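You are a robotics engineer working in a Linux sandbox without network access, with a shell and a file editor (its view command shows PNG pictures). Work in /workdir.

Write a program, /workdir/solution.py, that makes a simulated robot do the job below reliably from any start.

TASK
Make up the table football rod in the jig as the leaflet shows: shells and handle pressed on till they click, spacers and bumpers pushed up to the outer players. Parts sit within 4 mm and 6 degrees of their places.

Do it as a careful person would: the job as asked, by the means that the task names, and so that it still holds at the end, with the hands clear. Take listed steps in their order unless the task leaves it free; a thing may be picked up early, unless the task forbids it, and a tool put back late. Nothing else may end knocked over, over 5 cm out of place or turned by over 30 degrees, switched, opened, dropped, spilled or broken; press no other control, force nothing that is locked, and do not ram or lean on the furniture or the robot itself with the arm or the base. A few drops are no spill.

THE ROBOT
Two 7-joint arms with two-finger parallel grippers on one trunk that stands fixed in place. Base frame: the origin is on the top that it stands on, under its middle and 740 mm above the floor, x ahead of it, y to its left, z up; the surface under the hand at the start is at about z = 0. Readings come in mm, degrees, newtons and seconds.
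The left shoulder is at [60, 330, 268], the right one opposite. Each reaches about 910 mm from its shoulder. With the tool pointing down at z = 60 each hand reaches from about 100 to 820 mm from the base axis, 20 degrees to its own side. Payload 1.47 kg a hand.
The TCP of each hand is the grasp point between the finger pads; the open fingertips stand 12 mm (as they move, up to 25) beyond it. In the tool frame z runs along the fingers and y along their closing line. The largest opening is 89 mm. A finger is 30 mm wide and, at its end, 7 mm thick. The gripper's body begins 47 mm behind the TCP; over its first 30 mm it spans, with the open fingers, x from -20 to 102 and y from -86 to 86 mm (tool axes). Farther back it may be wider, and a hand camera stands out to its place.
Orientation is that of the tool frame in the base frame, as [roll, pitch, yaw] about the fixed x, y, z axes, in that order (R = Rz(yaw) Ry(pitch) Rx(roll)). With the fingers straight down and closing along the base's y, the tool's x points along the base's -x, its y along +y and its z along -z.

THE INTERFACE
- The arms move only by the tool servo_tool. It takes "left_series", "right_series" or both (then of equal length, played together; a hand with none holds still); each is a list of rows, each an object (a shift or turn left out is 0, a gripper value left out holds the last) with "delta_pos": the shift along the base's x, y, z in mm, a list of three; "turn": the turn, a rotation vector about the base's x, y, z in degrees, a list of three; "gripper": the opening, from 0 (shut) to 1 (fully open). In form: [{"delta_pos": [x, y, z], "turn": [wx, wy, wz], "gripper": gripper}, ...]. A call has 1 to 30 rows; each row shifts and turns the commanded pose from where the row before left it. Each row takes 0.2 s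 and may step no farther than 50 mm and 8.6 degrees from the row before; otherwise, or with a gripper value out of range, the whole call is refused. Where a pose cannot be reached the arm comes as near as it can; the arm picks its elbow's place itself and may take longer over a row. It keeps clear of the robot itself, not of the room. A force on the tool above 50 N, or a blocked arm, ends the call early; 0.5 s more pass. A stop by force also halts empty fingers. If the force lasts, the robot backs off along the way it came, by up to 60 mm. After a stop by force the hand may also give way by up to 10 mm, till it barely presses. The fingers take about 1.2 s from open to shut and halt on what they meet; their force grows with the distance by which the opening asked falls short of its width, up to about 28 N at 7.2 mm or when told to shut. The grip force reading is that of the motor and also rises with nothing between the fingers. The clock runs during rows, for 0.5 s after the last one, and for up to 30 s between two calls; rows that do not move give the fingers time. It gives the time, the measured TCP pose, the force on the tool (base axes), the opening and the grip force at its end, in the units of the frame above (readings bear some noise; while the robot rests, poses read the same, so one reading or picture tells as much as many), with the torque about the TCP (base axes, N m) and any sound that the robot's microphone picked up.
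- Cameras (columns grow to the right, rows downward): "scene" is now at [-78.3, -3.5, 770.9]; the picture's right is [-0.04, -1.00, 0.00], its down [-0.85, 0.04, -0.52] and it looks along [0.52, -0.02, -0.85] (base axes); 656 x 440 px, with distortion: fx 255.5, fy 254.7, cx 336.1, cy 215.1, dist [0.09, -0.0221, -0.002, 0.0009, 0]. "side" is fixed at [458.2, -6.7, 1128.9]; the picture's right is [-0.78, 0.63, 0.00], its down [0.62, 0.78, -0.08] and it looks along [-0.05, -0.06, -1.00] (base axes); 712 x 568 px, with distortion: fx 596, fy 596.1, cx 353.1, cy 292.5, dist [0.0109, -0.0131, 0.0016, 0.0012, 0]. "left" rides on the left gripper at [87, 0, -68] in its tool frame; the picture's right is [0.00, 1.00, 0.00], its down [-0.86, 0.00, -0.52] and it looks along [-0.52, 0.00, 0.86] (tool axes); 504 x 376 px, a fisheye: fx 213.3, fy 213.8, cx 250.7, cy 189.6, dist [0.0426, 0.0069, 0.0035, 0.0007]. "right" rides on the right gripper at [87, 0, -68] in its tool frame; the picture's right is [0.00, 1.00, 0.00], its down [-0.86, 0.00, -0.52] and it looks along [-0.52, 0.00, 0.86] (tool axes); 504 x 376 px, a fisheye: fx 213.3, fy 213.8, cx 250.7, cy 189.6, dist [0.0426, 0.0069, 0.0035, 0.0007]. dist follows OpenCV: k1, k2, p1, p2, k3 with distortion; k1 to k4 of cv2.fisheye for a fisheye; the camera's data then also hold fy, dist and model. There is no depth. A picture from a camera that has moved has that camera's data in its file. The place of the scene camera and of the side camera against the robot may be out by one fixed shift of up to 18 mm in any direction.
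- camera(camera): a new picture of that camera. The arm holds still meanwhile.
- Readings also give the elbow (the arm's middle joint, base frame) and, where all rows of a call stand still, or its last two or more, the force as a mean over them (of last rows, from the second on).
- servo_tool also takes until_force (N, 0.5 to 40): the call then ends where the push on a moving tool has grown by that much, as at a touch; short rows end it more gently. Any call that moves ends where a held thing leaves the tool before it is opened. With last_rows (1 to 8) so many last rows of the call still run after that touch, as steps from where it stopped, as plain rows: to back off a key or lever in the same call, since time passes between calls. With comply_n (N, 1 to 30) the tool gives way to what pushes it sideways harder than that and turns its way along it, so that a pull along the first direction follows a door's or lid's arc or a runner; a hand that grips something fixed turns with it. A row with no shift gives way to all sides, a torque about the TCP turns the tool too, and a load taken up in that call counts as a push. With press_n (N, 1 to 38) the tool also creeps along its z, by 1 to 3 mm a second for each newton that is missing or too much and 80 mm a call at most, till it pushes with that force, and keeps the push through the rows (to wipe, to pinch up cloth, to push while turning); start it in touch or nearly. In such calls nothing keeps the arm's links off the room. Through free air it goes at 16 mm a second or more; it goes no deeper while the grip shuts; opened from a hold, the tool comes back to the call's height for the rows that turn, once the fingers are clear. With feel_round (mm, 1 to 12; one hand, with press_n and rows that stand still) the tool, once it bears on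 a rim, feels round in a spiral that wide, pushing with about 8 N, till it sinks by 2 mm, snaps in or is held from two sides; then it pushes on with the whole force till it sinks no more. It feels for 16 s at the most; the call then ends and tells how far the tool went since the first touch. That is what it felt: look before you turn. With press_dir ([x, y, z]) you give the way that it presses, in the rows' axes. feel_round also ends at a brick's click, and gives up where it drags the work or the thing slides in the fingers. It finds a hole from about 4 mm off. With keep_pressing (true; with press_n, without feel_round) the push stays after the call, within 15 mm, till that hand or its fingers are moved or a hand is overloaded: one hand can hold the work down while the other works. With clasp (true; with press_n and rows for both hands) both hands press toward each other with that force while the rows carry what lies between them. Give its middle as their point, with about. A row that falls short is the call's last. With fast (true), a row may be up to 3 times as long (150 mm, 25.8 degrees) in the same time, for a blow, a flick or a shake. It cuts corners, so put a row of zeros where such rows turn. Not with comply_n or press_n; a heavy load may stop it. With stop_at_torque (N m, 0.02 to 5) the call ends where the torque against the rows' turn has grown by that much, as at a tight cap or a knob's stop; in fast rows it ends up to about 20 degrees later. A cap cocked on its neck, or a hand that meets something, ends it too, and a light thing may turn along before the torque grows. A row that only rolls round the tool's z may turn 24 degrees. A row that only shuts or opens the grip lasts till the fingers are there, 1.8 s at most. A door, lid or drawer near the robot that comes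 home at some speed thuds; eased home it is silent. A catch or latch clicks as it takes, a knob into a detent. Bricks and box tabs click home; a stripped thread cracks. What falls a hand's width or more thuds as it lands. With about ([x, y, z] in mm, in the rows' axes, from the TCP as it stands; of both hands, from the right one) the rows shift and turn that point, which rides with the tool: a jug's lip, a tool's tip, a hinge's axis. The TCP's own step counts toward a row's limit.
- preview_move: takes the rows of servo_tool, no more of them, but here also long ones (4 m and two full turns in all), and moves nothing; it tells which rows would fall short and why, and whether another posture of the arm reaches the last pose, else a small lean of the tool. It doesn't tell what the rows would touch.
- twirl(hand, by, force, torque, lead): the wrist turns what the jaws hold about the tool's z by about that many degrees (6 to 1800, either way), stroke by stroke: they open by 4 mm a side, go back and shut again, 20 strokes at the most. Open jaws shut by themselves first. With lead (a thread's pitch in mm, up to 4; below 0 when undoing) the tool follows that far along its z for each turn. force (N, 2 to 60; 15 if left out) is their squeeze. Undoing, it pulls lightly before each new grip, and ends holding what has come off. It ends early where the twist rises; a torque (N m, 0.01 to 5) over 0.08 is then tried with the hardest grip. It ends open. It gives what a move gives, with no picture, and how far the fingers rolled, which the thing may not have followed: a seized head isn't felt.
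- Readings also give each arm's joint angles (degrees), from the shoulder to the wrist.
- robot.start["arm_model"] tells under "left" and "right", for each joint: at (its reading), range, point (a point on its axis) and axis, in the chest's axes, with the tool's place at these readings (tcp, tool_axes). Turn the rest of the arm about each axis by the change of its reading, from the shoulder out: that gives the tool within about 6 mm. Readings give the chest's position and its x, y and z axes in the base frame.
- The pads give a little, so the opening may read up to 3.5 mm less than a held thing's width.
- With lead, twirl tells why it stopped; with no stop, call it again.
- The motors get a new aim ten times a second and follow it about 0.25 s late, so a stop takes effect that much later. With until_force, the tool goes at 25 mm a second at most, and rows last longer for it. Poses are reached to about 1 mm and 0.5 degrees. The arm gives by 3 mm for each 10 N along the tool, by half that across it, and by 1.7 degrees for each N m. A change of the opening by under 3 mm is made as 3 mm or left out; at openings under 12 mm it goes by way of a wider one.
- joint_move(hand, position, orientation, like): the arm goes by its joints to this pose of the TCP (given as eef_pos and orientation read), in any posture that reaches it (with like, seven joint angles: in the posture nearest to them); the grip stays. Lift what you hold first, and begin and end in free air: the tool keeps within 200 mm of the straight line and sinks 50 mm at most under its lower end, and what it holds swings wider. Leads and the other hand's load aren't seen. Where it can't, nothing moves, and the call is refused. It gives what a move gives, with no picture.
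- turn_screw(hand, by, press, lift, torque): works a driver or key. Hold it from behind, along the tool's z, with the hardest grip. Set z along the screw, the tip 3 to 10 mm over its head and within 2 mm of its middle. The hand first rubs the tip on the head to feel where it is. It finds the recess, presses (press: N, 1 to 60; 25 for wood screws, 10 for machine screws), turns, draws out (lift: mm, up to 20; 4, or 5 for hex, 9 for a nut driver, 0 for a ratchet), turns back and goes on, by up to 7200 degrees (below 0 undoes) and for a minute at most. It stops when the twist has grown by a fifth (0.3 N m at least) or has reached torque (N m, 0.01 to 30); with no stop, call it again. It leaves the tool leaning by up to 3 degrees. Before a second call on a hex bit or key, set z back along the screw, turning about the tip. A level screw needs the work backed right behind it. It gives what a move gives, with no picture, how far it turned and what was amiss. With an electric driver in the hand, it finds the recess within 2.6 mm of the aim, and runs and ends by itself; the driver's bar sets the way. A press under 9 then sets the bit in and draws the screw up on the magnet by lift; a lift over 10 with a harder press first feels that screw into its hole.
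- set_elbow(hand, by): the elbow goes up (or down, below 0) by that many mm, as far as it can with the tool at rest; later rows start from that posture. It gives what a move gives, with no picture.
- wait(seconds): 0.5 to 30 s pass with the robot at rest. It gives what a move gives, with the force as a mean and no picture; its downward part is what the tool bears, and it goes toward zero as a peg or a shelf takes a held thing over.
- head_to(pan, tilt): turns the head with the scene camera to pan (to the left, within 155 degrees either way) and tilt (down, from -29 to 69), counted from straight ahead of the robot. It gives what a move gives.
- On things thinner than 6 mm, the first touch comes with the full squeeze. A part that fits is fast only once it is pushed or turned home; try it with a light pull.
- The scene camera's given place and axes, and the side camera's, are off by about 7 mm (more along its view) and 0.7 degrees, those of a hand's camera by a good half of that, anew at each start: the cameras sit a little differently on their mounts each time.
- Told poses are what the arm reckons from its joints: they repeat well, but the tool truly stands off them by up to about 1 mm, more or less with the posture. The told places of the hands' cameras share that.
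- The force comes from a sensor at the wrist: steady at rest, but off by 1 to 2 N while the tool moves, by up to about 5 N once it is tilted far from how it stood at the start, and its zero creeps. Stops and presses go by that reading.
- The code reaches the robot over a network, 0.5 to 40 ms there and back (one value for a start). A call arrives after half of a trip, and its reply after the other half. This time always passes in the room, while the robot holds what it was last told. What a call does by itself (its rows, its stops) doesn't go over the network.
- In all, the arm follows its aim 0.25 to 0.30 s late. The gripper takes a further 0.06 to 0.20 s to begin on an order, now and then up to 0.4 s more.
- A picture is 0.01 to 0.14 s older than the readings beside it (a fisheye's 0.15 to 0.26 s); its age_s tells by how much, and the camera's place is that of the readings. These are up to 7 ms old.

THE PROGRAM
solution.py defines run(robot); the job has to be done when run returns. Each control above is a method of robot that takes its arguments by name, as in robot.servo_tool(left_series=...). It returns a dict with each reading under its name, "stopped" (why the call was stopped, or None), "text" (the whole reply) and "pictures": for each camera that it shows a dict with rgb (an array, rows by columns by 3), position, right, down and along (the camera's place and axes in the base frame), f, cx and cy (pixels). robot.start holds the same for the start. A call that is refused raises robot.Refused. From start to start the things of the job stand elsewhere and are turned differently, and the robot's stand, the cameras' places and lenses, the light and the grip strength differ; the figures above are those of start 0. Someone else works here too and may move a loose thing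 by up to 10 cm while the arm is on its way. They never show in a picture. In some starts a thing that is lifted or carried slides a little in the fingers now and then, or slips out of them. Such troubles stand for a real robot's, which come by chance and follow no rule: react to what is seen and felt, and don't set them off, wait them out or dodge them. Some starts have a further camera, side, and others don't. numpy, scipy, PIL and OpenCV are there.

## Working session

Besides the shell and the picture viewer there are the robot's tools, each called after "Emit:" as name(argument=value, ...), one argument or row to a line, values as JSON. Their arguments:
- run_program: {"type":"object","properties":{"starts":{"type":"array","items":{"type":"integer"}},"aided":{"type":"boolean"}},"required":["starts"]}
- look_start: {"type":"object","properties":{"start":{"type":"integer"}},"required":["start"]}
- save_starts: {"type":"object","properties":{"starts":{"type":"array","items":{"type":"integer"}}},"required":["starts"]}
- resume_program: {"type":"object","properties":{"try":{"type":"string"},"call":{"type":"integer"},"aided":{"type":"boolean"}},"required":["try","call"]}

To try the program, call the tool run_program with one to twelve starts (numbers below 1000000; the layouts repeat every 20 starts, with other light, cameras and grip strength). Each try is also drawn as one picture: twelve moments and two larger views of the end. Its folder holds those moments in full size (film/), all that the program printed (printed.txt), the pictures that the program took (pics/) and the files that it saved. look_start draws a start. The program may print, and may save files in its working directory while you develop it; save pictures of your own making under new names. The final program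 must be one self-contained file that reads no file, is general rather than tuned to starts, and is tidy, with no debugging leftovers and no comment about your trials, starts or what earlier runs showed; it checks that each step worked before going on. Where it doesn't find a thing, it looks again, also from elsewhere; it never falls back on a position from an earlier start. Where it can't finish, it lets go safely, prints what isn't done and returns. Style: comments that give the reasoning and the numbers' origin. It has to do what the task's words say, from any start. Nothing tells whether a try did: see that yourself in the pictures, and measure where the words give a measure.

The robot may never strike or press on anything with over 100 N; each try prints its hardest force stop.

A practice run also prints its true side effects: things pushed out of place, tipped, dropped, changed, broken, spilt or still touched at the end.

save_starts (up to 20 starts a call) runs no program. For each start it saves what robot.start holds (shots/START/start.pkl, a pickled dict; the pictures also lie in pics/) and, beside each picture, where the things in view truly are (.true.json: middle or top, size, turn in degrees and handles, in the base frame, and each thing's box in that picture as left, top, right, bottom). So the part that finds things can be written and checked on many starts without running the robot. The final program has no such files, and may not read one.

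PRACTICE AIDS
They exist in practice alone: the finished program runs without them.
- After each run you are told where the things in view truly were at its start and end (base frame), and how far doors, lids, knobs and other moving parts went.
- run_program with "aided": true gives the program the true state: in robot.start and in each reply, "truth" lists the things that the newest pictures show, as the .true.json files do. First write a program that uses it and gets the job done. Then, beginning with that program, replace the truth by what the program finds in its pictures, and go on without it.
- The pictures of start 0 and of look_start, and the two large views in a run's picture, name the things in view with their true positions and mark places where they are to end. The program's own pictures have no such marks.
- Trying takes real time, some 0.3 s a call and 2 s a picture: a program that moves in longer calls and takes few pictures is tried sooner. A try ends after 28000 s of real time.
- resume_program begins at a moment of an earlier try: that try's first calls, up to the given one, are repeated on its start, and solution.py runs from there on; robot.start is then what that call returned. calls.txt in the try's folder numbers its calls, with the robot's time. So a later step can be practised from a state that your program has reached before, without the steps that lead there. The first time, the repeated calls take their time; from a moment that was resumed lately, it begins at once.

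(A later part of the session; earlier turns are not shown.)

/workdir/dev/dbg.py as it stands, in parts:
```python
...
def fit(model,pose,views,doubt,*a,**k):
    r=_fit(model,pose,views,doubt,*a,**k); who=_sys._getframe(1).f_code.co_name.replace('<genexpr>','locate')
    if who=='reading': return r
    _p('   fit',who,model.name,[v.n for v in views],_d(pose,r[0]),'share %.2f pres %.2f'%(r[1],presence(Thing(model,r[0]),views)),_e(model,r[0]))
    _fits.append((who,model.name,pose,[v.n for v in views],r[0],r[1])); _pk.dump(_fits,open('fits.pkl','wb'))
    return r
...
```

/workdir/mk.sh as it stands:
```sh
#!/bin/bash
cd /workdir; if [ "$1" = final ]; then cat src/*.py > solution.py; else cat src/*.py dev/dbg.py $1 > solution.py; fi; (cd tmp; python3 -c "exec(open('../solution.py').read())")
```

```bash
cd /workdir; sed -i "s/co_name=='raise_elbow': _print/co_name=='swing': _print/; s/who=_sys._getframe(1).f_code.co_name\$/who=_sys._getframe(1).f_code.co_name.replace('<genexpr>','locate')/; s/if x and n!='camera'/if x and n not in('camera','set_elbow')/" dev/dbg.py; grep -n "swing\|'locate'\|set_elbow" dev/dbg.py | cut -c1-120; ./mk.sh
```

```text
25:    r=_fit(model,pose,views,doubt,*a,**k); who=_sys._getframe(1).f_code.co_name.replace('<genexpr>','locate')
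45:    if _sys._getframe(1).f_code.co_name=='swing': _print(_calls[0],self.name,*q,*self.joints,round(norm(reply[self.na
73:            if x and n not in('camera','set_elbow'): _p('      !',n,*x,*([k['press_n']] if 'press_n' in k else []))
```

Emit:
run_program(
  starts=[56,41,42,43,45,47,48,49,50,51,52,53],
  aided=true,
)

```text
start 56: the program ran to its end; ended at 1258 s after 608 calls; force stops 0; side effects: none; picture: runs/029_start56/film.png
truly, at the start (base frame, mm): player back shell middle [394.0, 198.0, 10.0], turned 26.0 degrees; player back shell middle [208.0, 387.0, 10.0], turned 157.0 degrees; player back shell middle [235.0, 242.0, 10.0], turned -96.0 degrees; steel rod middle [273.0, -109.0, 30.0], turned 3.0 degrees; nylon spacer middle [342.0, 42.0, 22.0], turned 94.0 degrees; rubber bumper middle [346.0, -13.0, 25.0], turned 94.0 degrees; nylon spacer middle [361.0, -233.0, 22.0], turned 94.0 degrees; rubber bumper middle [365.0, -288.0, 25.0], turned 94.0 degrees; player front shell middle [274.0, -396.0, 7.0], turned 55.0 degrees; player front shell middle [435.0, -424.0, 7.0], turned 55.0 degrees; player front shell middle [390.0, -592.0, 7.0], turned -151.0 degrees; rod handle middle [353.0, -125.0, 27.0], turned -86.0 degrees; leaflet middle [529.0, -124.0, 133.0], turned -92.0 degrees; grooved batten middle [353.0, -123.0, 6.0], turned -86.0 degrees; rod rest middle [273.0, -106.0, 16.0], turned -87.0 degrees
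truly, at the end (base frame, mm): player back shell middle [140.0, -39.0, 34.0], turned -90.0 degrees; player back shell middle [141.0, -189.0, 34.0], turned -90.0 degrees; player back shell middle [140.0, 109.0, 34.0], turned -90.0 degrees; steel rod middle [155.0, -72.0, 38.0], turned 0.0 degrees; nylon spacer middle [154.0, 132.0, 37.0], turned 180.0 degrees; rubber bumper middle [154.0, 151.0, 37.0], turned 180.0 degrees; nylon spacer middle [155.0, -211.0, 37.0], turned 180.0 degrees; rubber bumper middle [156.0, -230.0, 37.0], turned -180.0 degrees; player front shell middle [139.0, 109.0, 45.0], turned -90.0 degrees; player front shell middle [140.0, -39.0, 45.0], turned -90.0 degrees; player front shell middle [141.0, -189.0, 45.0], turned -90.0 degrees; rod handle middle [156.0, -342.0, 38.0], turned -180.0 degrees
Setback: a back shell does not lie where it did.
The rod is made up.

start 41: the program ran to its end; ended at 1189 s after 574 calls; force stops 0; side effects: none; picture: runs/029_start41/film.png
truly, at the start (base frame, mm): player back shell middle [492.0, 222.0, 10.0], turned -104.0 degrees; player back shell middle [415.0, 314.0, 10.0], turned 52.0 degrees; player back shell middle [132.0, 165.0, 10.0], turned -58.0 degrees; steel rod middle [319.0, -124.0, 30.0], turned -2.0 degrees; nylon spacer middle [422.0, 81.0, 22.0], turned 86.0 degrees; rubber bumper middle [418.0, 26.0, 25.0], turned 86.0 degrees; nylon spacer middle [401.0, -193.0, 22.0], turned 86.0 degrees; rubber bumper middle [397.0, -248.0, 25.0], turned 86.0 degrees; player front shell middle [292.0, -335.0, 7.0], turned 97.0 degrees; player front shell middle [479.0, -464.0, 7.0], turned 106.0 degrees; player front shell middle [237.0, -629.0, 7.0], turned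 4.0 degrees; rod handle middle [409.0, -86.0, 27.0], turned -94.0 degrees; grooved batten middle [409.0, -84.0, 6.0], turned -94.0 degrees; leaflet middle [587.0, -130.0, 133.0], turned -88.0 degrees; rod rest middle [320.0, -121.0, 16.0], turned -92.0 degrees
truly, at the end (base frame, mm): player back shell middle [190.0, -239.0, 34.0], turned -90.0 degrees; player back shell middle [190.0, 59.0, 34.0], turned -90.0 degrees; player back shell middle [190.0, -89.0, 34.0], turned -90.0 degrees; steel rod middle [205.0, -122.0, 38.0], turned 0.0 degrees; nylon spacer middle [205.0, 82.0, 37.0], turned 180.0 degrees; rubber bumper middle [205.0, 101.0, 37.0], turned 0.0 degrees; nylon spacer middle [205.0, -261.0, 37.0], turned 180.0 degrees; rubber bumper middle [205.0, -280.0, 37.0], turned 180.0 degrees; player front shell middle [190.0, 59.0, 45.0], turned -90.0 degrees; player front shell middle [190.0, -239.0, 45.0], turned -90.0 degrees; player front shell middle [190.0, -89.0, 45.0], turned -90.0 degrees; rod handle middle [205.0, -392.0, 38.0], turned 180.0 degrees
Setback: a back shell does not lie where it did.
The rod is made up.

start 42: the simulator could not run this start; take another

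start 43: the simulator could not run this start; take another

start 45: the program ran to its end; ended at 1062 s after 513 calls; force stops 0; side effects: none; picture: runs/029_start45/film.png
truly, at the start (base frame, mm): player back shell middle [161.0, 148.0, 10.0], turned -96.0 degrees; player back shell middle [251.0, 360.0, 10.0], turned 51.0 degrees; player back shell middle [290.0, 237.0, 10.0], turned -59.0 degrees; steel rod middle [327.0, -111.0, 30.0], turned 1.0 degrees; nylon spacer middle [391.0, 102.0, 22.0], turned 95.0 degrees; rubber bumper middle [396.0, 47.0, 25.0], turned 95.0 degrees; nylon spacer middle [415.0, -172.0, 22.0], turned 95.0 degrees; rubber bumper middle [420.0, -227.0, 25.0], turned 95.0 degrees; player front shell middle [311.0, -362.0, 7.0], turned -144.0 degrees; player front shell middle [446.0, -503.0, 7.0], turned 146.0 degrees; player front shell middle [223.0, -525.0, 7.0], turned 61.0 degrees; rod handle middle [406.0, -64.0, 27.0], turned -85.0 degrees; leaflet middle [558.0, -157.0, 133.0], turned -89.0 degrees; grooved batten middle [405.0, -62.0, 6.0], turned -85.0 degrees; rod rest middle [328.0, -109.0, 16.0], turned -89.0 degrees
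truly, at the end (base frame, mm): player back shell middle [191.0, -89.0, 34.0], turned -90.0 degrees; player back shell middle [191.0, -239.0, 34.0], turned -90.0 degrees; player back shell middle [190.0, 59.0, 34.0], turned -90.0 degrees; steel rod middle [206.0, -122.0, 38.0], turned 0.0 degrees; nylon spacer middle [206.0, 82.0, 37.0], turned 180.0 degrees; rubber bumper middle [206.0, 101.0, 37.0], turned 180.0 degrees; nylon spacer middle [206.0, -261.0, 37.0], turned 180.0 degrees; rubber bumper middle [206.0, -280.0, 37.0], turned -180.0 degrees; player front shell middle [191.0, -239.0, 45.0], turned -90.0 degrees; player front shell middle [190.0, -89.0, 45.0], turned -90.0 degrees; player front shell middle [190.0, 59.0, 45.0], turned -90.0 degrees; rod handle middle [206.0, -392.0, 38.0], turned -180.0 degrees
The rod is made up.

start 47: the program ran to its end; ended at 1200 s after 593 calls; force stops 0; side effects: none; picture: runs/029_start47/film.png
truly, at the start (base frame, mm): player back shell middle [450.0, 331.0, 10.0], turned -87.0 degrees; player back shell middle [315.0, 190.0, 10.0], turned -89.0 degrees; player back shell middle [194.0, 330.0, 10.0], turned 64.0 degrees; steel rod middle [357.0, -169.0, 30.0], turned 0.0 degrees; nylon spacer middle [420.0, 6.0, 22.0], turned 90.0 degrees; rubber bumper middle [419.0, -49.0, 25.0], turned 90.0 degrees; nylon spacer middle [418.0, -269.0, 22.0], turned 90.0 degrees; rubber bumper middle [418.0, -324.0, 25.0], turned 90.0 degrees; player front shell middle [419.0, -443.0, 7.0], turned -134.0 degrees; player front shell middle [343.0, -643.0, 7.0], turned -142.0 degrees; player front shell middle [292.0, -462.0, 7.0], turned -116.0 degrees; rod handle middle [419.0, -161.0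, 27.0], turned -90.0 degrees; leaflet middle [610.0, -233.0, 133.0], turned -95.0 degrees; grooved batten middle [419.0, -159.0, 6.0], turned -90.0 degrees; rod rest middle [357.0, -167.0, 16.0], turned -90.0 degrees
truly, at the end (base frame, mm): player back shell middle [240.0, -239.0, 34.0], turned -90.0 degrees; player back shell middle [240.0, 59.0, 34.0], turned -90.0 degrees; player back shell middle [240.0, -89.0, 34.0], turned -90.0 degrees; steel rod middle [255.0, -122.0, 38.0], turned 0.0 degrees; nylon spacer middle [255.0, 82.0, 37.0], turned 180.0 degrees; rubber bumper middle [255.0, 101.0, 37.0], turned 180.0 degrees; nylon spacer middle [255.0, -261.0, 37.0], turned 180.0 degrees; rubber bumper middle [255.0, -280.0, 37.0], turned 180.0 degrees; player front shell middle [240.0, 59.0, 45.0], turned -90.0 degrees; player front shell middle [240.0, -89.0, 45.0], turned -90.0 degrees; player front shell middle [240.0, -239.0, 45.0], turned -90.0 degrees; rod handle middle [255.0, -392.0, 38.0], turned 180.0 degrees
Setback: a back shell does not lie where it did.
Setback: stopped in row 5 (right hand): the held thing left the tool; 
The rod is made up.

start 48: the program ran to its end; ended at 1108 s after 529 calls; force stops 0; side effects: none; picture: runs/029_start48/film.png
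truly, at the start (base frame, mm): player back shell middle [504.0, 167.0, 10.0], turned 82.0 degrees; player back shell middle [137.0, 198.0, 10.0], turned 76.0 degrees; player back shell middle [246.0, 196.0, 10.0], turned -3.0 degrees; steel rod middle [311.0, -123.0, 30.0], turned 0.0 degrees; nylon spacer middle [430.0, 17.0, 22.0], turned 91.0 degrees; rubber bumper middle [431.0, -38.0, 25.0], turned 91.0 degrees; nylon spacer middle [436.0, -257.0, 22.0], turned 91.0 degrees; rubber bumper middle [437.0, -312.0, 25.0], turned 91.0 degrees; player front shell middle [238.0, -519.0, 7.0], turned 87.0 degrees; player front shell middle [437.0, -424.0, 7.0], turned -84.0 degrees; player front shell middle [425.0, -559.0, 7.0], turned 78.0 degrees; rod handle middle [433.0, -150.0, 27.0], turned -89.0 degrees; leaflet middle [573.0, -132.0, 133.0], turned -90.0 degrees; rod rest middle [312.0, -120.0, 16.0], turned -90.0 degrees; grooved batten middle [433.0, -148.0, 6.0], turned -89.0 degrees
truly, at the end (base frame, mm): player back shell middle [190.0, -89.0, 34.0], turned -90.0 degrees; player back shell middle [190.0, -239.0, 34.0], turned -90.0 degrees; player back shell middle [190.0, 59.0, 34.0], turned -90.0 degrees; steel rod middle [205.0, -121.0, 38.0], turned 0.0 degrees; rubber bumper middle [206.0, 101.0, 37.0], turned 3.0 degrees; nylon spacer middle [204.0, -261.0, 37.0], turned 180.0 degrees; rubber bumper middle [204.0, -280.0, 37.0], turned 180.0 degrees; player front shell middle [190.0, -89.0, 45.0], turned -90.0 degrees; player front shell middle [190.0, 59.0, 45.0], turned -90.0 degrees; player front shell middle [189.0, -239.0, 45.0], turned -90.0 degrees; rod handle middle [203.0, -392.0, 38.0], turned 180.0 degrees
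The rod is made up.

start 49: the simulator could not run this start; take another

start 50: the program ran to its end; ended at 864 s after 377 calls; force stops 0; side effects: none; picture: runs/029_start50/film.png
truly, at the start (base frame, mm): player back shell middle [202.0, 264.0, 10.0], turned 174.0 degrees; player back shell middle [304.0, 252.0, 10.0], turned -147.0 degrees; player back shell middle [498.0, 135.0, 10.0], turned 75.0 degrees; steel rod middle [333.0, -160.0, 30.0], turned 1.0 degrees; nylon spacer middle [399.0, 18.0, 22.0], turned 92.0 degrees; rubber bumper middle [401.0, -37.0, 25.0], turned 92.0 degrees; nylon spacer middle [408.0, -257.0, 22.0], turned 92.0 degrees; rubber bumper middle [410.0, -312.0, 25.0], turned 92.0 degrees; player front shell middle [275.0, -378.0, 7.0], turned 121.0 degrees; player front shell middle [287.0, -508.0, 7.0], turned -83.0 degrees; player front shell middle [255.0, -653.0, 7.0], turned -121.0 degrees; rod handle middle [405.0, -149.0, 27.0], turned -88.0 degrees; leaflet middle [552.0, -156.0, 133.0], turned -92.0 degrees; grooved batten middle [405.0, -147.0, 6.0], turned -88.0 degrees; rod rest middle [334.0, -157.0, 16.0], turned -89.0 degrees
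truly, at the end (base frame, mm): player back shell middle [159.0, 321.0, 10.0], turned 174.0 degrees; player back shell middle [304.0, 252.0, 10.0], turned -147.0 degrees; player back shell middle [498.0, 135.0, 10.0], turned 75.0 degrees; steel rod middle [333.0, -160.0, 30.0], turned 1.0 degrees; nylon spacer middle [399.0, 18.0, 22.0], turned 92.0 degrees; rubber bumper middle [401.0, -37.0, 25.0], turned 92.0 degrees; nylon spacer middle [408.0, -257.0, 22.0], turned 92.0 degrees; rubber bumper middle [410.0, -312.0, 25.0], turned 92.0 degrees; player front shell middle [275.0, -378.0, 7.0], turned 121.0 degrees; player front shell middle [287.0, -508.0, 7.0], turned -83.0 degrees; player front shell middle [255.0, -653.0, 7.0], turned -121.0 degrees; rod handle middle [405.0, -149.0, 27.0], turned -88.0 degrees
Setback: a back shell does not lie where it did.
Setback: no hand can bring the right back shell to its place.
Setback: no hand can bring the right back shell to its place.
Setback: no hand can bring the right back shell to its place.
Setback: no hand can bring the right back shell to its place.
Setback: no hand can bring the right back shell to its place.
Setback: no hand can bring the right back shell to its place.
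Setback: no hand can bring the right back shell to its place.
Setback: no hand can bring the right back shell to its place.
Setback: no hand can bring the right back shell to its place.
Setback: no hand can bring the right back shell to its place.
Setback: no hand can bring the right back shell to its place.
Setback: no hand can bring the right back shell to its place.
Setback: no hand can bring the right back shell to its place.
Setback: no hand can bring the right back shell to its place.
Setback: no hand can bring the right back shell to its place.
Setback: no hand can bring the right back shell to its place.
Setback: no hand can bring the right back shell to its place.
Setback: no hand can bring the right back shell to its place.
Setback: no hand can bring the right back shell to its place.
Not done, or not made sure of: the right back shell, the middle back s

start 51: the simulator could not run this start; take another

start 52: the program ran to its end; ended at 1050 s after 507 calls; force stops 0; side effects: none; picture: runs/029_start52/film.png
truly, at the start (base frame, mm): player back shell middle [462.0, 406.0, 10.0], turned 145.0 degrees; player back shell middle [185.0, 361.0, 10.0], turned -129.0 degrees; player back shell middle [461.0, 258.0, 10.0], turned 62.0 degrees; steel rod middle [363.0, -15.0, 30.0], turned 2.0 degrees; nylon spacer middle [466.0, 160.0, 22.0], turned 89.0 degrees; rubber bumper middle [465.0, 105.0, 25.0], turned 89.0 degrees; nylon spacer middle [459.0, -115.0, 22.0], turned 89.0 degrees; rubber bumper middle [458.0, -170.0, 25.0], turned 89.0 degrees; player front shell middle [445.0, -309.0, 7.0], turned 79.0 degrees; player front shell middle [249.0, -426.0, 7.0], turned 100.0 degrees; player front shell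 middle [310.0, -285.0, 7.0], turned -60.0 degrees; rod handle middle [462.0, -7.0, 27.0], turned -91.0 degrees; leaflet middle [611.0, -29.0, 133.0], turned -93.0 degrees; rod rest middle [364.0, -12.0, 16.0], turned -88.0 degrees; grooved batten middle [462.0, -5.0, 6.0], turned -91.0 degrees
truly, at the end (base frame, mm): player back shell middle [240.0, 11.0, 34.0], turned -90.0 degrees; player back shell middle [240.0, 159.0, 34.0], turned -90.0 degrees; player back shell middle [240.0, -139.0, 34.0], turned -90.0 degrees; steel rod middle [255.0, -23.0, 38.0], turned 0.0 degrees; nylon spacer middle [255.0, 182.0, 37.0], turned 180.0 degrees; rubber bumper middle [255.0, 201.0, 37.0], turned 180.0 degrees; nylon spacer middle [255.0, -161.0, 37.0], turned 0.0 degrees; rubber bumper middle [255.0, -180.0, 37.0], turned 0.0 degrees; player front shell middle [240.0, 159.0, 45.0], turned -90.0 degrees; player front shell middle [240.0, -139.0, 45.0], turned -90.0 degrees; player front shell middle [240.0, 11.0, 45.0], turned -90.0 degrees; rod handle middle [255.0, -293.0, 38.0], turned 180.0 degrees
The rod is made up.

start 53: the program ran to its end; ended at 1035 s after 504 calls; force stops 0; side effects: none; picture: runs/029_start53/film.png
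truly, at the start (base frame, mm): player back shell middle [338.0, 488.0, 10.0], turned -103.0 degrees; player back shell middle [236.0, 391.0, 10.0], turned -73.0 degrees; player back shell middle [351.0, 234.0, 10.0], turned 79.0 degrees; steel rod middle [350.0, -76.0, 30.0], turned -2.0 degrees; nylon spacer middle [439.0, 147.0, 22.0], turned 87.0 degrees; rubber bumper middle [436.0, 92.0, 25.0], turned 87.0 degrees; nylon spacer middle [425.0, -127.0, 22.0], turned 87.0 degrees; rubber bumper middle [423.0, -182.0, 25.0], turned 87.0 degrees; player front shell middle [452.0, -276.0, 7.0], turned 100.0 degrees; player front shell middle [252.0, -453.0, 7.0], turned 94.0 degrees; player front shell middle [416.0, -444.0, 7.0], turned -171.0 degrees; rod handle middle [431.0, -20.0, 27.0], turned -93.0 degrees; rod rest middle [350.0, -74.0, 16.0], turned -92.0 degrees; grooved batten middle [431.0, -18.0, 6.0], turned -93.0 degrees; leaflet middle [628.0, 10.0, 133.0], turned -98.0 degrees
truly, at the end (base frame, mm): player back shell middle [240.0, 11.0, 34.0], turned -90.0 degrees; player back shell middle [240.0, 159.0, 34.0], turned -90.0 degrees; player back shell middle [240.0, -139.0, 34.0], turned -90.0 degrees; steel rod middle [254.0, -21.0, 38.0], turned 0.0 degrees; nylon spacer middle [254.0, 183.0, 37.0], turned 180.0 degrees; rubber bumper middle [255.0, 202.0, 37.0], turned 180.0 degrees; nylon spacer middle [254.0, -161.0, 37.0], turned 180.0 degrees; rubber bumper middle [254.0, -180.0, 37.0], turned 180.0 degrees; player front shell middle [240.0, 159.0, 45.0], turned -90.0 degrees; player front shell middle [240.0, -139.0, 45.0], turned -90.0 degrees; player front shell middle [240.0, 11.0, 45.0], turned -90.0 degrees; rod handle middle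 [254.0, -292.0, 38.0], turned 180.0 degrees
Setback: a front shell does not lie where it did.
The rod is made up.
```

```bash
cd /workdir; ls; wc src/*.py; cat mk.sh
```

```text
dev
lg.sh
lst.py
mk.sh
pics
runs
shots
solution.py
src
src_v1
src_v2a
src_v2b
start0
tmp
  104   388  2803 src/a_head.py
  251  1898 12979 src/b_shapes.py
  429  2830 20955 src/c_vision.py
  208  1293 10382 src/d_arm.py
  389  2829 20698 src/e_plan.py
  561  3037 25726 src/f_job.py
 1942 12275 93543 total
#!/bin/bash
cd /workdir; if [ "$1" = final ]; then cat src/*.py > solution.py; else cat src/*.py dev/dbg.py $1 > solution.py; fi; (cd tmp; python3 -c "exec(open('../solution.py').read())")
```

```bash
cd /workdir; cat src/a_head.py src/b_shapes.py
```

```text
"""Make up the table football rod in its jig.

The leaflet's order: three back shells into the nests (heads away from the robot), the rod into
their grooves (collars astride the middle player, long end to the right), three front shells
pressed on, two spacers, two bumpers, the handle.

Everything is found with the two hand cameras, whose mounts are first calibrated on the jig's
screws. Lengths are in mm, angles in degrees, forces in N; a pose is a 4 x 4 matrix.
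"""
from collections import namedtuple
from contextlib import suppress
from copy import copy
from functools import cached_property, lru_cache, partial
from itertools import islice, product
from typing import NamedTuple

import cv2
import numpy as np
from scipy.ndimage import gaussian_filter
from scipy.optimize import linear_sum_assignment
from scipy.spatial.transform import Rotation

X, Y, Z = np.eye(3)
norm, inv = np.linalg.norm, np.linalg.inv


class Trouble(Exception):
    """A step went otherwise than planned; it may be tried again after a new look."""


class FellShort(Trouble):
    """An arm stopped on its way without having touched anything."""


def best(choices):
    """The tuple whose first member is the greatest."""
    return max(choices, key=lambda choice: choice[0])


# ------------------------------------------------------------------------------------ poses

def shift(v):
    pose = np.eye(4)
    pose[:3, 3] = v
    return pose


def turn(v):
    pose = np.eye(4)
    pose[:3, :3] = cv2.Rodrigues(np.radians(np.asarray(v, float)))[0]
    return pose


def nudged(pose, by):
    """A pose after a shift and a turn, six numbers, in its own axes."""
    return pose @ shift(by[:3]) @ turn(by[3:])


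def place(pose):
    return pose[:3, 3]


def carry(pose, points):
    """Points given in the pose's own frame, in the frame around it."""
    return np.asarray(points, float) @ pose[:3, :3].T + pose[:3, 3]


def turn_between(a, b):
    """The rotation vector, in base axes, that takes pose a to pose b."""
    return Rotation.from_matrix(b[:3, :3] @ a[:3, :3].T).as_rotvec(degrees=True)


def near(a, b, mm, degrees):
    return norm(place(a) - place(b)) <= mm and norm(turn_between(a, b)) <= degrees


def unit(v):
    return v / (norm(v, axis=-1, keepdims=True) + 1e-12)


def bearing(v):
    return np.degrees(np.arctan2(v[1], v[0]))


def angle(a, b):
    return np.degrees(np.arccos(np.clip(unit(a) @ unit(b), -1, 1)))


def wrap(a):
    return (a + 180) % 360 - 180


def flat(x, y, z, yaw):
    return shift([x, y, z]) @ turn(yaw * Z)


def tool_pose(at, twist, pitch=0):
    """Fingers down at a point, the camera's side toward the bearing `twist`.

    A positive pitch swings the fingertips toward the camera's side.
    """
    return shift(at) @ turn(twist * Z) @ turn(180 * X) @ turn(pitch * Y)


# ----------------------------------------------------------------------------------- shapes
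# The parts' dimensions are measured in rectified close-up pictures and by the jaws' opening.

COLOURS = ["green", "blue", "red", "tan", "brown", "brass", "white", "black"]

Solid = namedtuple("Solid", "colour middle half axis")      # a box, or a cylinder about axis


def span(extent):
    """An extent is (from, to), or one number that stands for as much to either side."""
    return (-extent, extent) if np.isscalar(extent) else extent


def box(colour, x, y, z):
    ends = np.array([span(x), span(y), span(z)], float)
    return Solid(colour, ends.mean(1), abs(ends[:, 1] - ends[:, 0]) / 2, None)


def drum(colour, middle, axis, diameter, length):
    half = np.full(3, diameter / 2)
    half[axis] = length / 2
    return Solid(colour, np.array(middle, float), half, axis)


def lattice(extents, pitch, most=99):
    steps = [np.linspace(a, b, min(most, int(np.ceil(abs(b - a) / pitch)) + 1)) for a, b in extents]
    return np.stack(np.meshgrid(*steps, indexing="ij"), -1).reshape(-1, len(extents))


def skin(solids, pitch):
    """Points spread over the solids' surfaces."""
    clouds = []
    for solid in solids:
        points = lattice([span(h) for h in solid.half], pitch)
        points = points[(abs(points) > solid.half - 1e-6).any(1)]
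        if solid.axis is not None:
            across = np.arange(3) != solid.axis
            over = np.maximum(1, norm(points[:, across], axis=1) / solid.half[across][0])
            points[:, across] /= over[:, None]
        clouds.append(points + solid.middle)
    return np.vstack(clouds)


def distance(solids, points):
    """How far each point is from the nearest solid; below zero inside it."""
    least = np.full(len(points), np.inf)
    for solid in solids:
        off = abs(points - solid.middle)
        out = off - solid.half
        if solid.axis is not None:
            across = np.arange(3) != solid.axis
            out = np.c_[out[:, solid.axis], norm(off[:, across], axis=1) - solid.half[across][0]]
        least = np.minimum(least, norm(np.maximum(out, 0), axis=1) + np.minimum(out.max(1), 0))
    return least


def cast(solids, eye, rays):
    """For each ray, the index of the first solid that it meets (-1 for none) and how far."""
    depths = []
    rays = np.where(abs(rays) < 1e-9, 1e-9, rays)
    for solid in solids:
        start = eye - solid.middle
        a, b = (-solid.half - start) / rays, (solid.half - start) / rays
        enter, leave = np.minimum(a, b).max(-1), np.maximum(a, b).min(-1)
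        if solid.axis is not None:
            across = np.arange(3) != solid.axis
            s, r = start[across], rays[..., across]
            square = (r * r).sum(-1)
            nearest = -(r @ s) / square
            chord = nearest ** 2 - (s @ s - solid.half[across][0] ** 2) / square
            chord = np.sqrt(np.maximum(chord, 0))
            enter, leave = np.maximum(enter, nearest - chord), np.minimum(leave, nearest + chord)
        depths.append(np.where((enter < leave) & (enter > 0), enter, np.inf))
    depth = np.min(depths, 0)
    return np.where(np.isfinite(depth), np.argmin(depths, 0), -1), depth


def outline(solid, eye):
    """Points, about 2 mm apart, on a solid's edges and silhouette, and the lines' directions."""
    axes, lines, points, directions = np.eye(3), [], [], []
    if solid.axis is None:
        for i, s, t in product(range(3), (-1, 1), (-1, 1)):
            lines.append((i, (s * axes[i - 1] + t * axes[i - 2]) * solid.half))
    else:
        i, radius = solid.axis, solid.half[solid.axis - 1]
        to_eye = (eye - solid.middle) * (1 - axes[i])
        cosine = min(1, radius / (norm(to_eye) + 1e-9))
        aside = np.cross(axes[i], unit(to_eye)) * np.sqrt(1 - cosine ** 2)
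        a = np.linspace(0, 2 * np.pi, int(np.pi * radius), endpoint=False)[:, None]
        spokes = np.cos(a) * axes[i - 1] + np.sin(a) * axes[i - 2]
        for s in (-1, 1):
            lines.append((i, radius * (cosine * unit(to_eye) + s * aside)))
            points.append(radius * spokes + s * solid.half[i] * axes[i])
            directions.append(np.cross(axes[i], spokes))
    for i, offset in lines:
        along = lattice([span(max(0, solid.half[i] - 1.5))], 2, 20)     # corners are rounded
        points.append(offset + along * axes[i])
        directions.append(np.tile(axes[i], (len(along), 1)))
    return np.vstack(points) + solid.middle, np.vstack(directions)


def patch(colour, x, y, z, mirrored=False, pitch=5):
    """A level rectangle where a colour is to be seen or, with 'no ' before its name, not."""
    points = lattice([span(x), span(y), (z, z)], pitch, 6)
    return colour, np.vstack([points, points * [1, -1, 1]]) if mirrored else points


class Model:
    """A kind of thing: its solids, and the patches of colour by which it is found."""

    def __init__(self, name, solids, patches=()):
        self.name, self.solids = name, solids
        corners = [s.middle + side * s.half for s in solids for side in (-1, 1)]
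        self.half = np.ptp(corners, axis=0) / 2
        self.middle = np.min(corners, axis=0) + self.half
        self.paint = np.array([COLOURS.index(s.colour) if s.colour else -1 for s in solids])
        if patches:
            self.probes = np.vstack([points for _, points in patches])
            counts = [len(points) for _, points in patches]
            self.colour = np.repeat([COLOURS.index(c.split()[-1]) for c, _ in patches], counts)
            self.absent = np.repeat([c.startswith("no ") for c, _ in patches], counts)
            self.weight = np.repeat(1 / np.array(counts), counts) / len(counts)

    @cached_property
    def skin(self):
        return skin(self.solids, 6)

    @cached_property
    def facets(self):
        """Points of the coloured outer surface, with their normals and colours."""
        points = skin([s for s in self.solids if s.colour], 2 + self.half[0] ** 0.25)
        points = points[distance(self.solids, points) > -0.1]
        slopes = np.transpose([distance(self.solids, points + e) - distance(self.solids, points - e)
                               for e in np.eye(3) / 2])
        outer = norm(slopes, axis=1) > 0.4          # not where two solids abut
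        owner = np.argmin([distance([s], points) for s in self.solids], 0)
        return points[outer], unit(slopes[outer]), self.paint[owner[outer]]


Thing = namedtuple("Thing", "model pose")

# A shell's x runs from foot to head; z = 0 is its underside as it goes into the jig.
SHELL_THICK = 14
SHELL_BODY = [box("black", (-56.2, -44), 11.7, (0, 13.7)), box("white", (-23, -2.8), 12.9, (0, 13.6))]
SHELL_LOOK = [
    patch("blue", (0, 12), 12, 14), patch("blue", (28, 31), 12, 14),
    patch("white", (-20, -6), 9, 14), patch("blue", (-39, -27), 5, 12),
    patch("tan", (39, 52), 6, 14), patch("black", (-54, -47), 8, 14),
    patch("no blue", (-40, 30), (22, 22), 7, True)]
BACK = Model("back shell", SHELL_BODY + [
    box("blue", (-44, -23), 8, (4, 13.7)), box("blue", (-2.8, 8), 15.7, (0, 13.6)),
    box("blue", (8, 22), 15.7, (0, 7.5)), box("blue", (22, 33), 15.7, (0, 14)),
    drum("tan", [45.5, 0, 7.3], 2, 23, 12.5),
    drum("white", [45.5, 0, 16], 2, 5.4, 4), drum("white", [-13, 0, 16.3], 2, 5.4, 4.6)], SHELL_LOOK)
FRONT = Model("front shell", SHELL_BODY + [
    box("blue", (-44, -23), 7.8, (0, 10)), box("blue", (-2.8, 33), 15.7, (0, 13.6)),
    drum("tan", [45.7, 0, 6], 2, 23, 10.8), drum("tan", [45.6, 0, 12.7], 2, 18, 2.6),
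    box("white", (16.5, 24.2), 13.8, (13.6, 14.4))], SHELL_LOOK)

# The rod's x runs toward its short end, from midway between the collars.
ROD_SHORT, ROD_LONG = 235, 300
ROD = Model("rod", [
    drum(None, [(ROD_SHORT - ROD_LONG) / 2, 0, 0], 0, 14, ROD_SHORT + ROD_LONG),
    drum("brass", [-21.6, 0, 0], 0, 21.2, 6.4), drum("brass", [21.6, 0, 0], 0, 21.2, 6.4)], [
    patch("brass", (-23, -21), 7, 6), patch("brass", (21, 23), 7, 6),
    patch("no brass", (-12, 12), 5, 4),
    patch("no brass", (-23, 23), (15, 15), 0, True),
    patch("white", (35, 225), 2, 4), patch("white", (-290, -35), 2, 4),
    patch("no green", (130, 228), 3, 0), patch("no green", (-293, -195), 3, 0),
    patch("green", (180, 240), (13, 13), 0, True), patch("green", (-305, -200), (13, 13), 0, True)])


def sleeve(name, colour, *sections):
    """A part that goes on the rod, as (from, to, diameter) along x, the way it is pushed on."""
    h, r = sections[-1][1], max(d for _, _, d in sections) / 2
    return Model(name, [drum(colour, (a + b) / 2 * X, 0, d, b - a) for a, b, d in sections], [
        patch(colour, h - 2.5, (0.6 * r, 0.75 * r), 0.6 * r),
        patch(colour, h - 2.5, (-0.75 * r, -0.6 * r), 0.6 * r),
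        patch(colour, h - 2.5, 0.3 * r, r), patch("no " + colour, h, (r + 3, r + 5), 0, True),
        patch("no " + colour, (h + 4.5, h + 7.5), (8, r - 2), 0.5 * r, True),
        patch("no " + colour, (-h - 7.5, -h - 4.5), (8, r - 2), 0.5 * r, True)])


SPACER = sleeve("spacer", "white", (-5.5, 5.5, 25))
BUMPER = sleeve("bumper", "black", (-12.2, 12.2, 29.2))
HANDLE = sleeve("handle", "red", (-47.1, -42, 26), (-42, 2.3, 33.4), (2.3, 47.1, 31.2))
LENGTH = {SPACER: 12, BUMPER: 26, HANDLE: 95}       # with the rounded edges, which pictures miss
SHELLS, RINGS, SLEEVES = (BACK, FRONT), (SPACER, BUMPER), (SPACER, BUMPER, HANDLE)


def akin(model):
    return SHELLS if model in SHELLS else (model,)


# These look nearly the same when turned over, but for one spot: the pin on the head is greyer
# than what is round it, the stripe lighter, the bore darker. The weights on the log ratios of red,
# green and blue make each spot read about 2.5.
Mark = namedtuple("Mark", "at facing weights turned_over")
SHELL_OVER = shift(SHELL_THICK * Z) @ turn(180 * X)
MARKS = {BACK: Mark([45.5, 0, 17], Z, [-5, 0, 5], SHELL_OVER),
         FRONT: Mark([20.4, 0, 14], Z, [2, 0, 0], SHELL_OVER),
         HANDLE: Mark([47, 0, 0], X, [-2.5, 0, 0], turn(180 * Z))}

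# The jig's x points away from the robot, from the middle of the middle nest.
NESTS = (-150, 0, 150)
NEST_FLOOR, NEST_WALL = 24, 32
ROD_SEAT = flat(15, 0, NEST_FLOOR + SHELL_THICK, 90)
PLAYER_SIDE = 150 + 16                  # the outer players' outer faces
SCREWS = np.array([[x, y, 13.2] for x in (-55, 55) for y in (-75, 75)])
JIG = Model("jig", [box(None, 70, 175, (0, 12))] + [
    box(None, 66, (n - 20.5, n + 20.5), (12, NEST_FLOOR)) for n in NESTS] + [
    box(None, (end * x, end * 66), (n + a, n + b), (12, NEST_WALL)) for n in NESTS for end in (-1, 1)
    for x, a, b in ((36, -20.5, -12.5), (58, -12.5, 12.5), (36, 12.5, 20.5))], [
    patch("tan", 62, (30, 120), 12, True, 25), patch("brown", 60, 15, 26, False, 15),
    patch("brown", 60, (135, 165), 26, True, 15), patch("green", 60, (182, 186), 10, True, 25),
    patch("no tan", (78, 80), 160, 12), patch("green", (-80, -78), 160, 12)])

# The things that are only to be kept clear of have their length along y, like the jig.
GROOVE_FLOOR, ROD_ON_REST = 10, 30
BATTEN = Model("batten", [box(None, 22, 190, (0, 12))], [
    patch("brown", (13, 19), (55, 185), 12, True), patch("brown", (-19, -13), (55, 185), 12, True),
    patch("green", (27, 27), (20, 185), 8, True), patch("green", (-27, -27), (20, 185), 8, True),
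    patch("green", 16, (196, 200), 8, True), patch("no white", 3, (60, 90), 12, True)])
REST = Model("rod rest", [box(None, 20, 150, (0, 11)), box(None, 20, (128, 150), (0, 31)),
                          box(None, 20, (-150, -128), (0, 31))], [
    patch("brown", (13, 17), (20, 146), 10, True), patch("brown", (-17, -13), (20, 146), 10, True),
    patch("green", (25, 25), (20, 146), 6, True), patch("green", (-25, -25), (20, 146), 6, True),
    patch("green", 17, (158, 175), 10, True)])
# The leaflet is an A3 sheet that leans back by 28 degrees from its foot, which is at x = 0.
LEAFLET_RISE = np.tan(np.radians(62))
LEAFLET = Model("leaflet", [
    box(None, (z / LEAFLET_RISE, 193), 210, (z, z + 12)) for z in range(0, 264, 12)], [
    patch("white", (3, 3), (20, 200), 3 * LEAFLET_RISE, True),
    patch("no white", (-8, -4), (20, 200), 0, True),
    patch("white", (25, 25), (20, 200), 25 * LEAFLET_RISE, True),
    patch("white", (12, 12), (195, 205), 12 * LEAFLET_RISE, True),
    patch("green", (12, 12), (217, 227), 12 * LEAFLET_RISE, True)])

# The jig is screwed down, so the top's edges, and the walls behind two of them, are in its frame.
TOP = [box(None, (-325, 522), (-672, 595), 1000)]
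WALLS = Model("walls", [box(None, (522, 700), 850, (0, 900)), box(None, 700, (-850, -672), (0, 900))])

# The robot's own feet: the camera pole with its plate, and the two arms' columns with the room
# that preview_move insists on round them.
STAND = Model("stand", [
    drum(None, [60, y, height / 2], 2, diameter, height) for y in (-330, 330)
    for diameter, height in ((170, 90), (148, 320))] + [
    drum(None, [0, 0, 40], 2, 92, 80), box(None, (-40, 68), 27, (80, 104)),
    box(None, 20, 20, (0, 700))])
```

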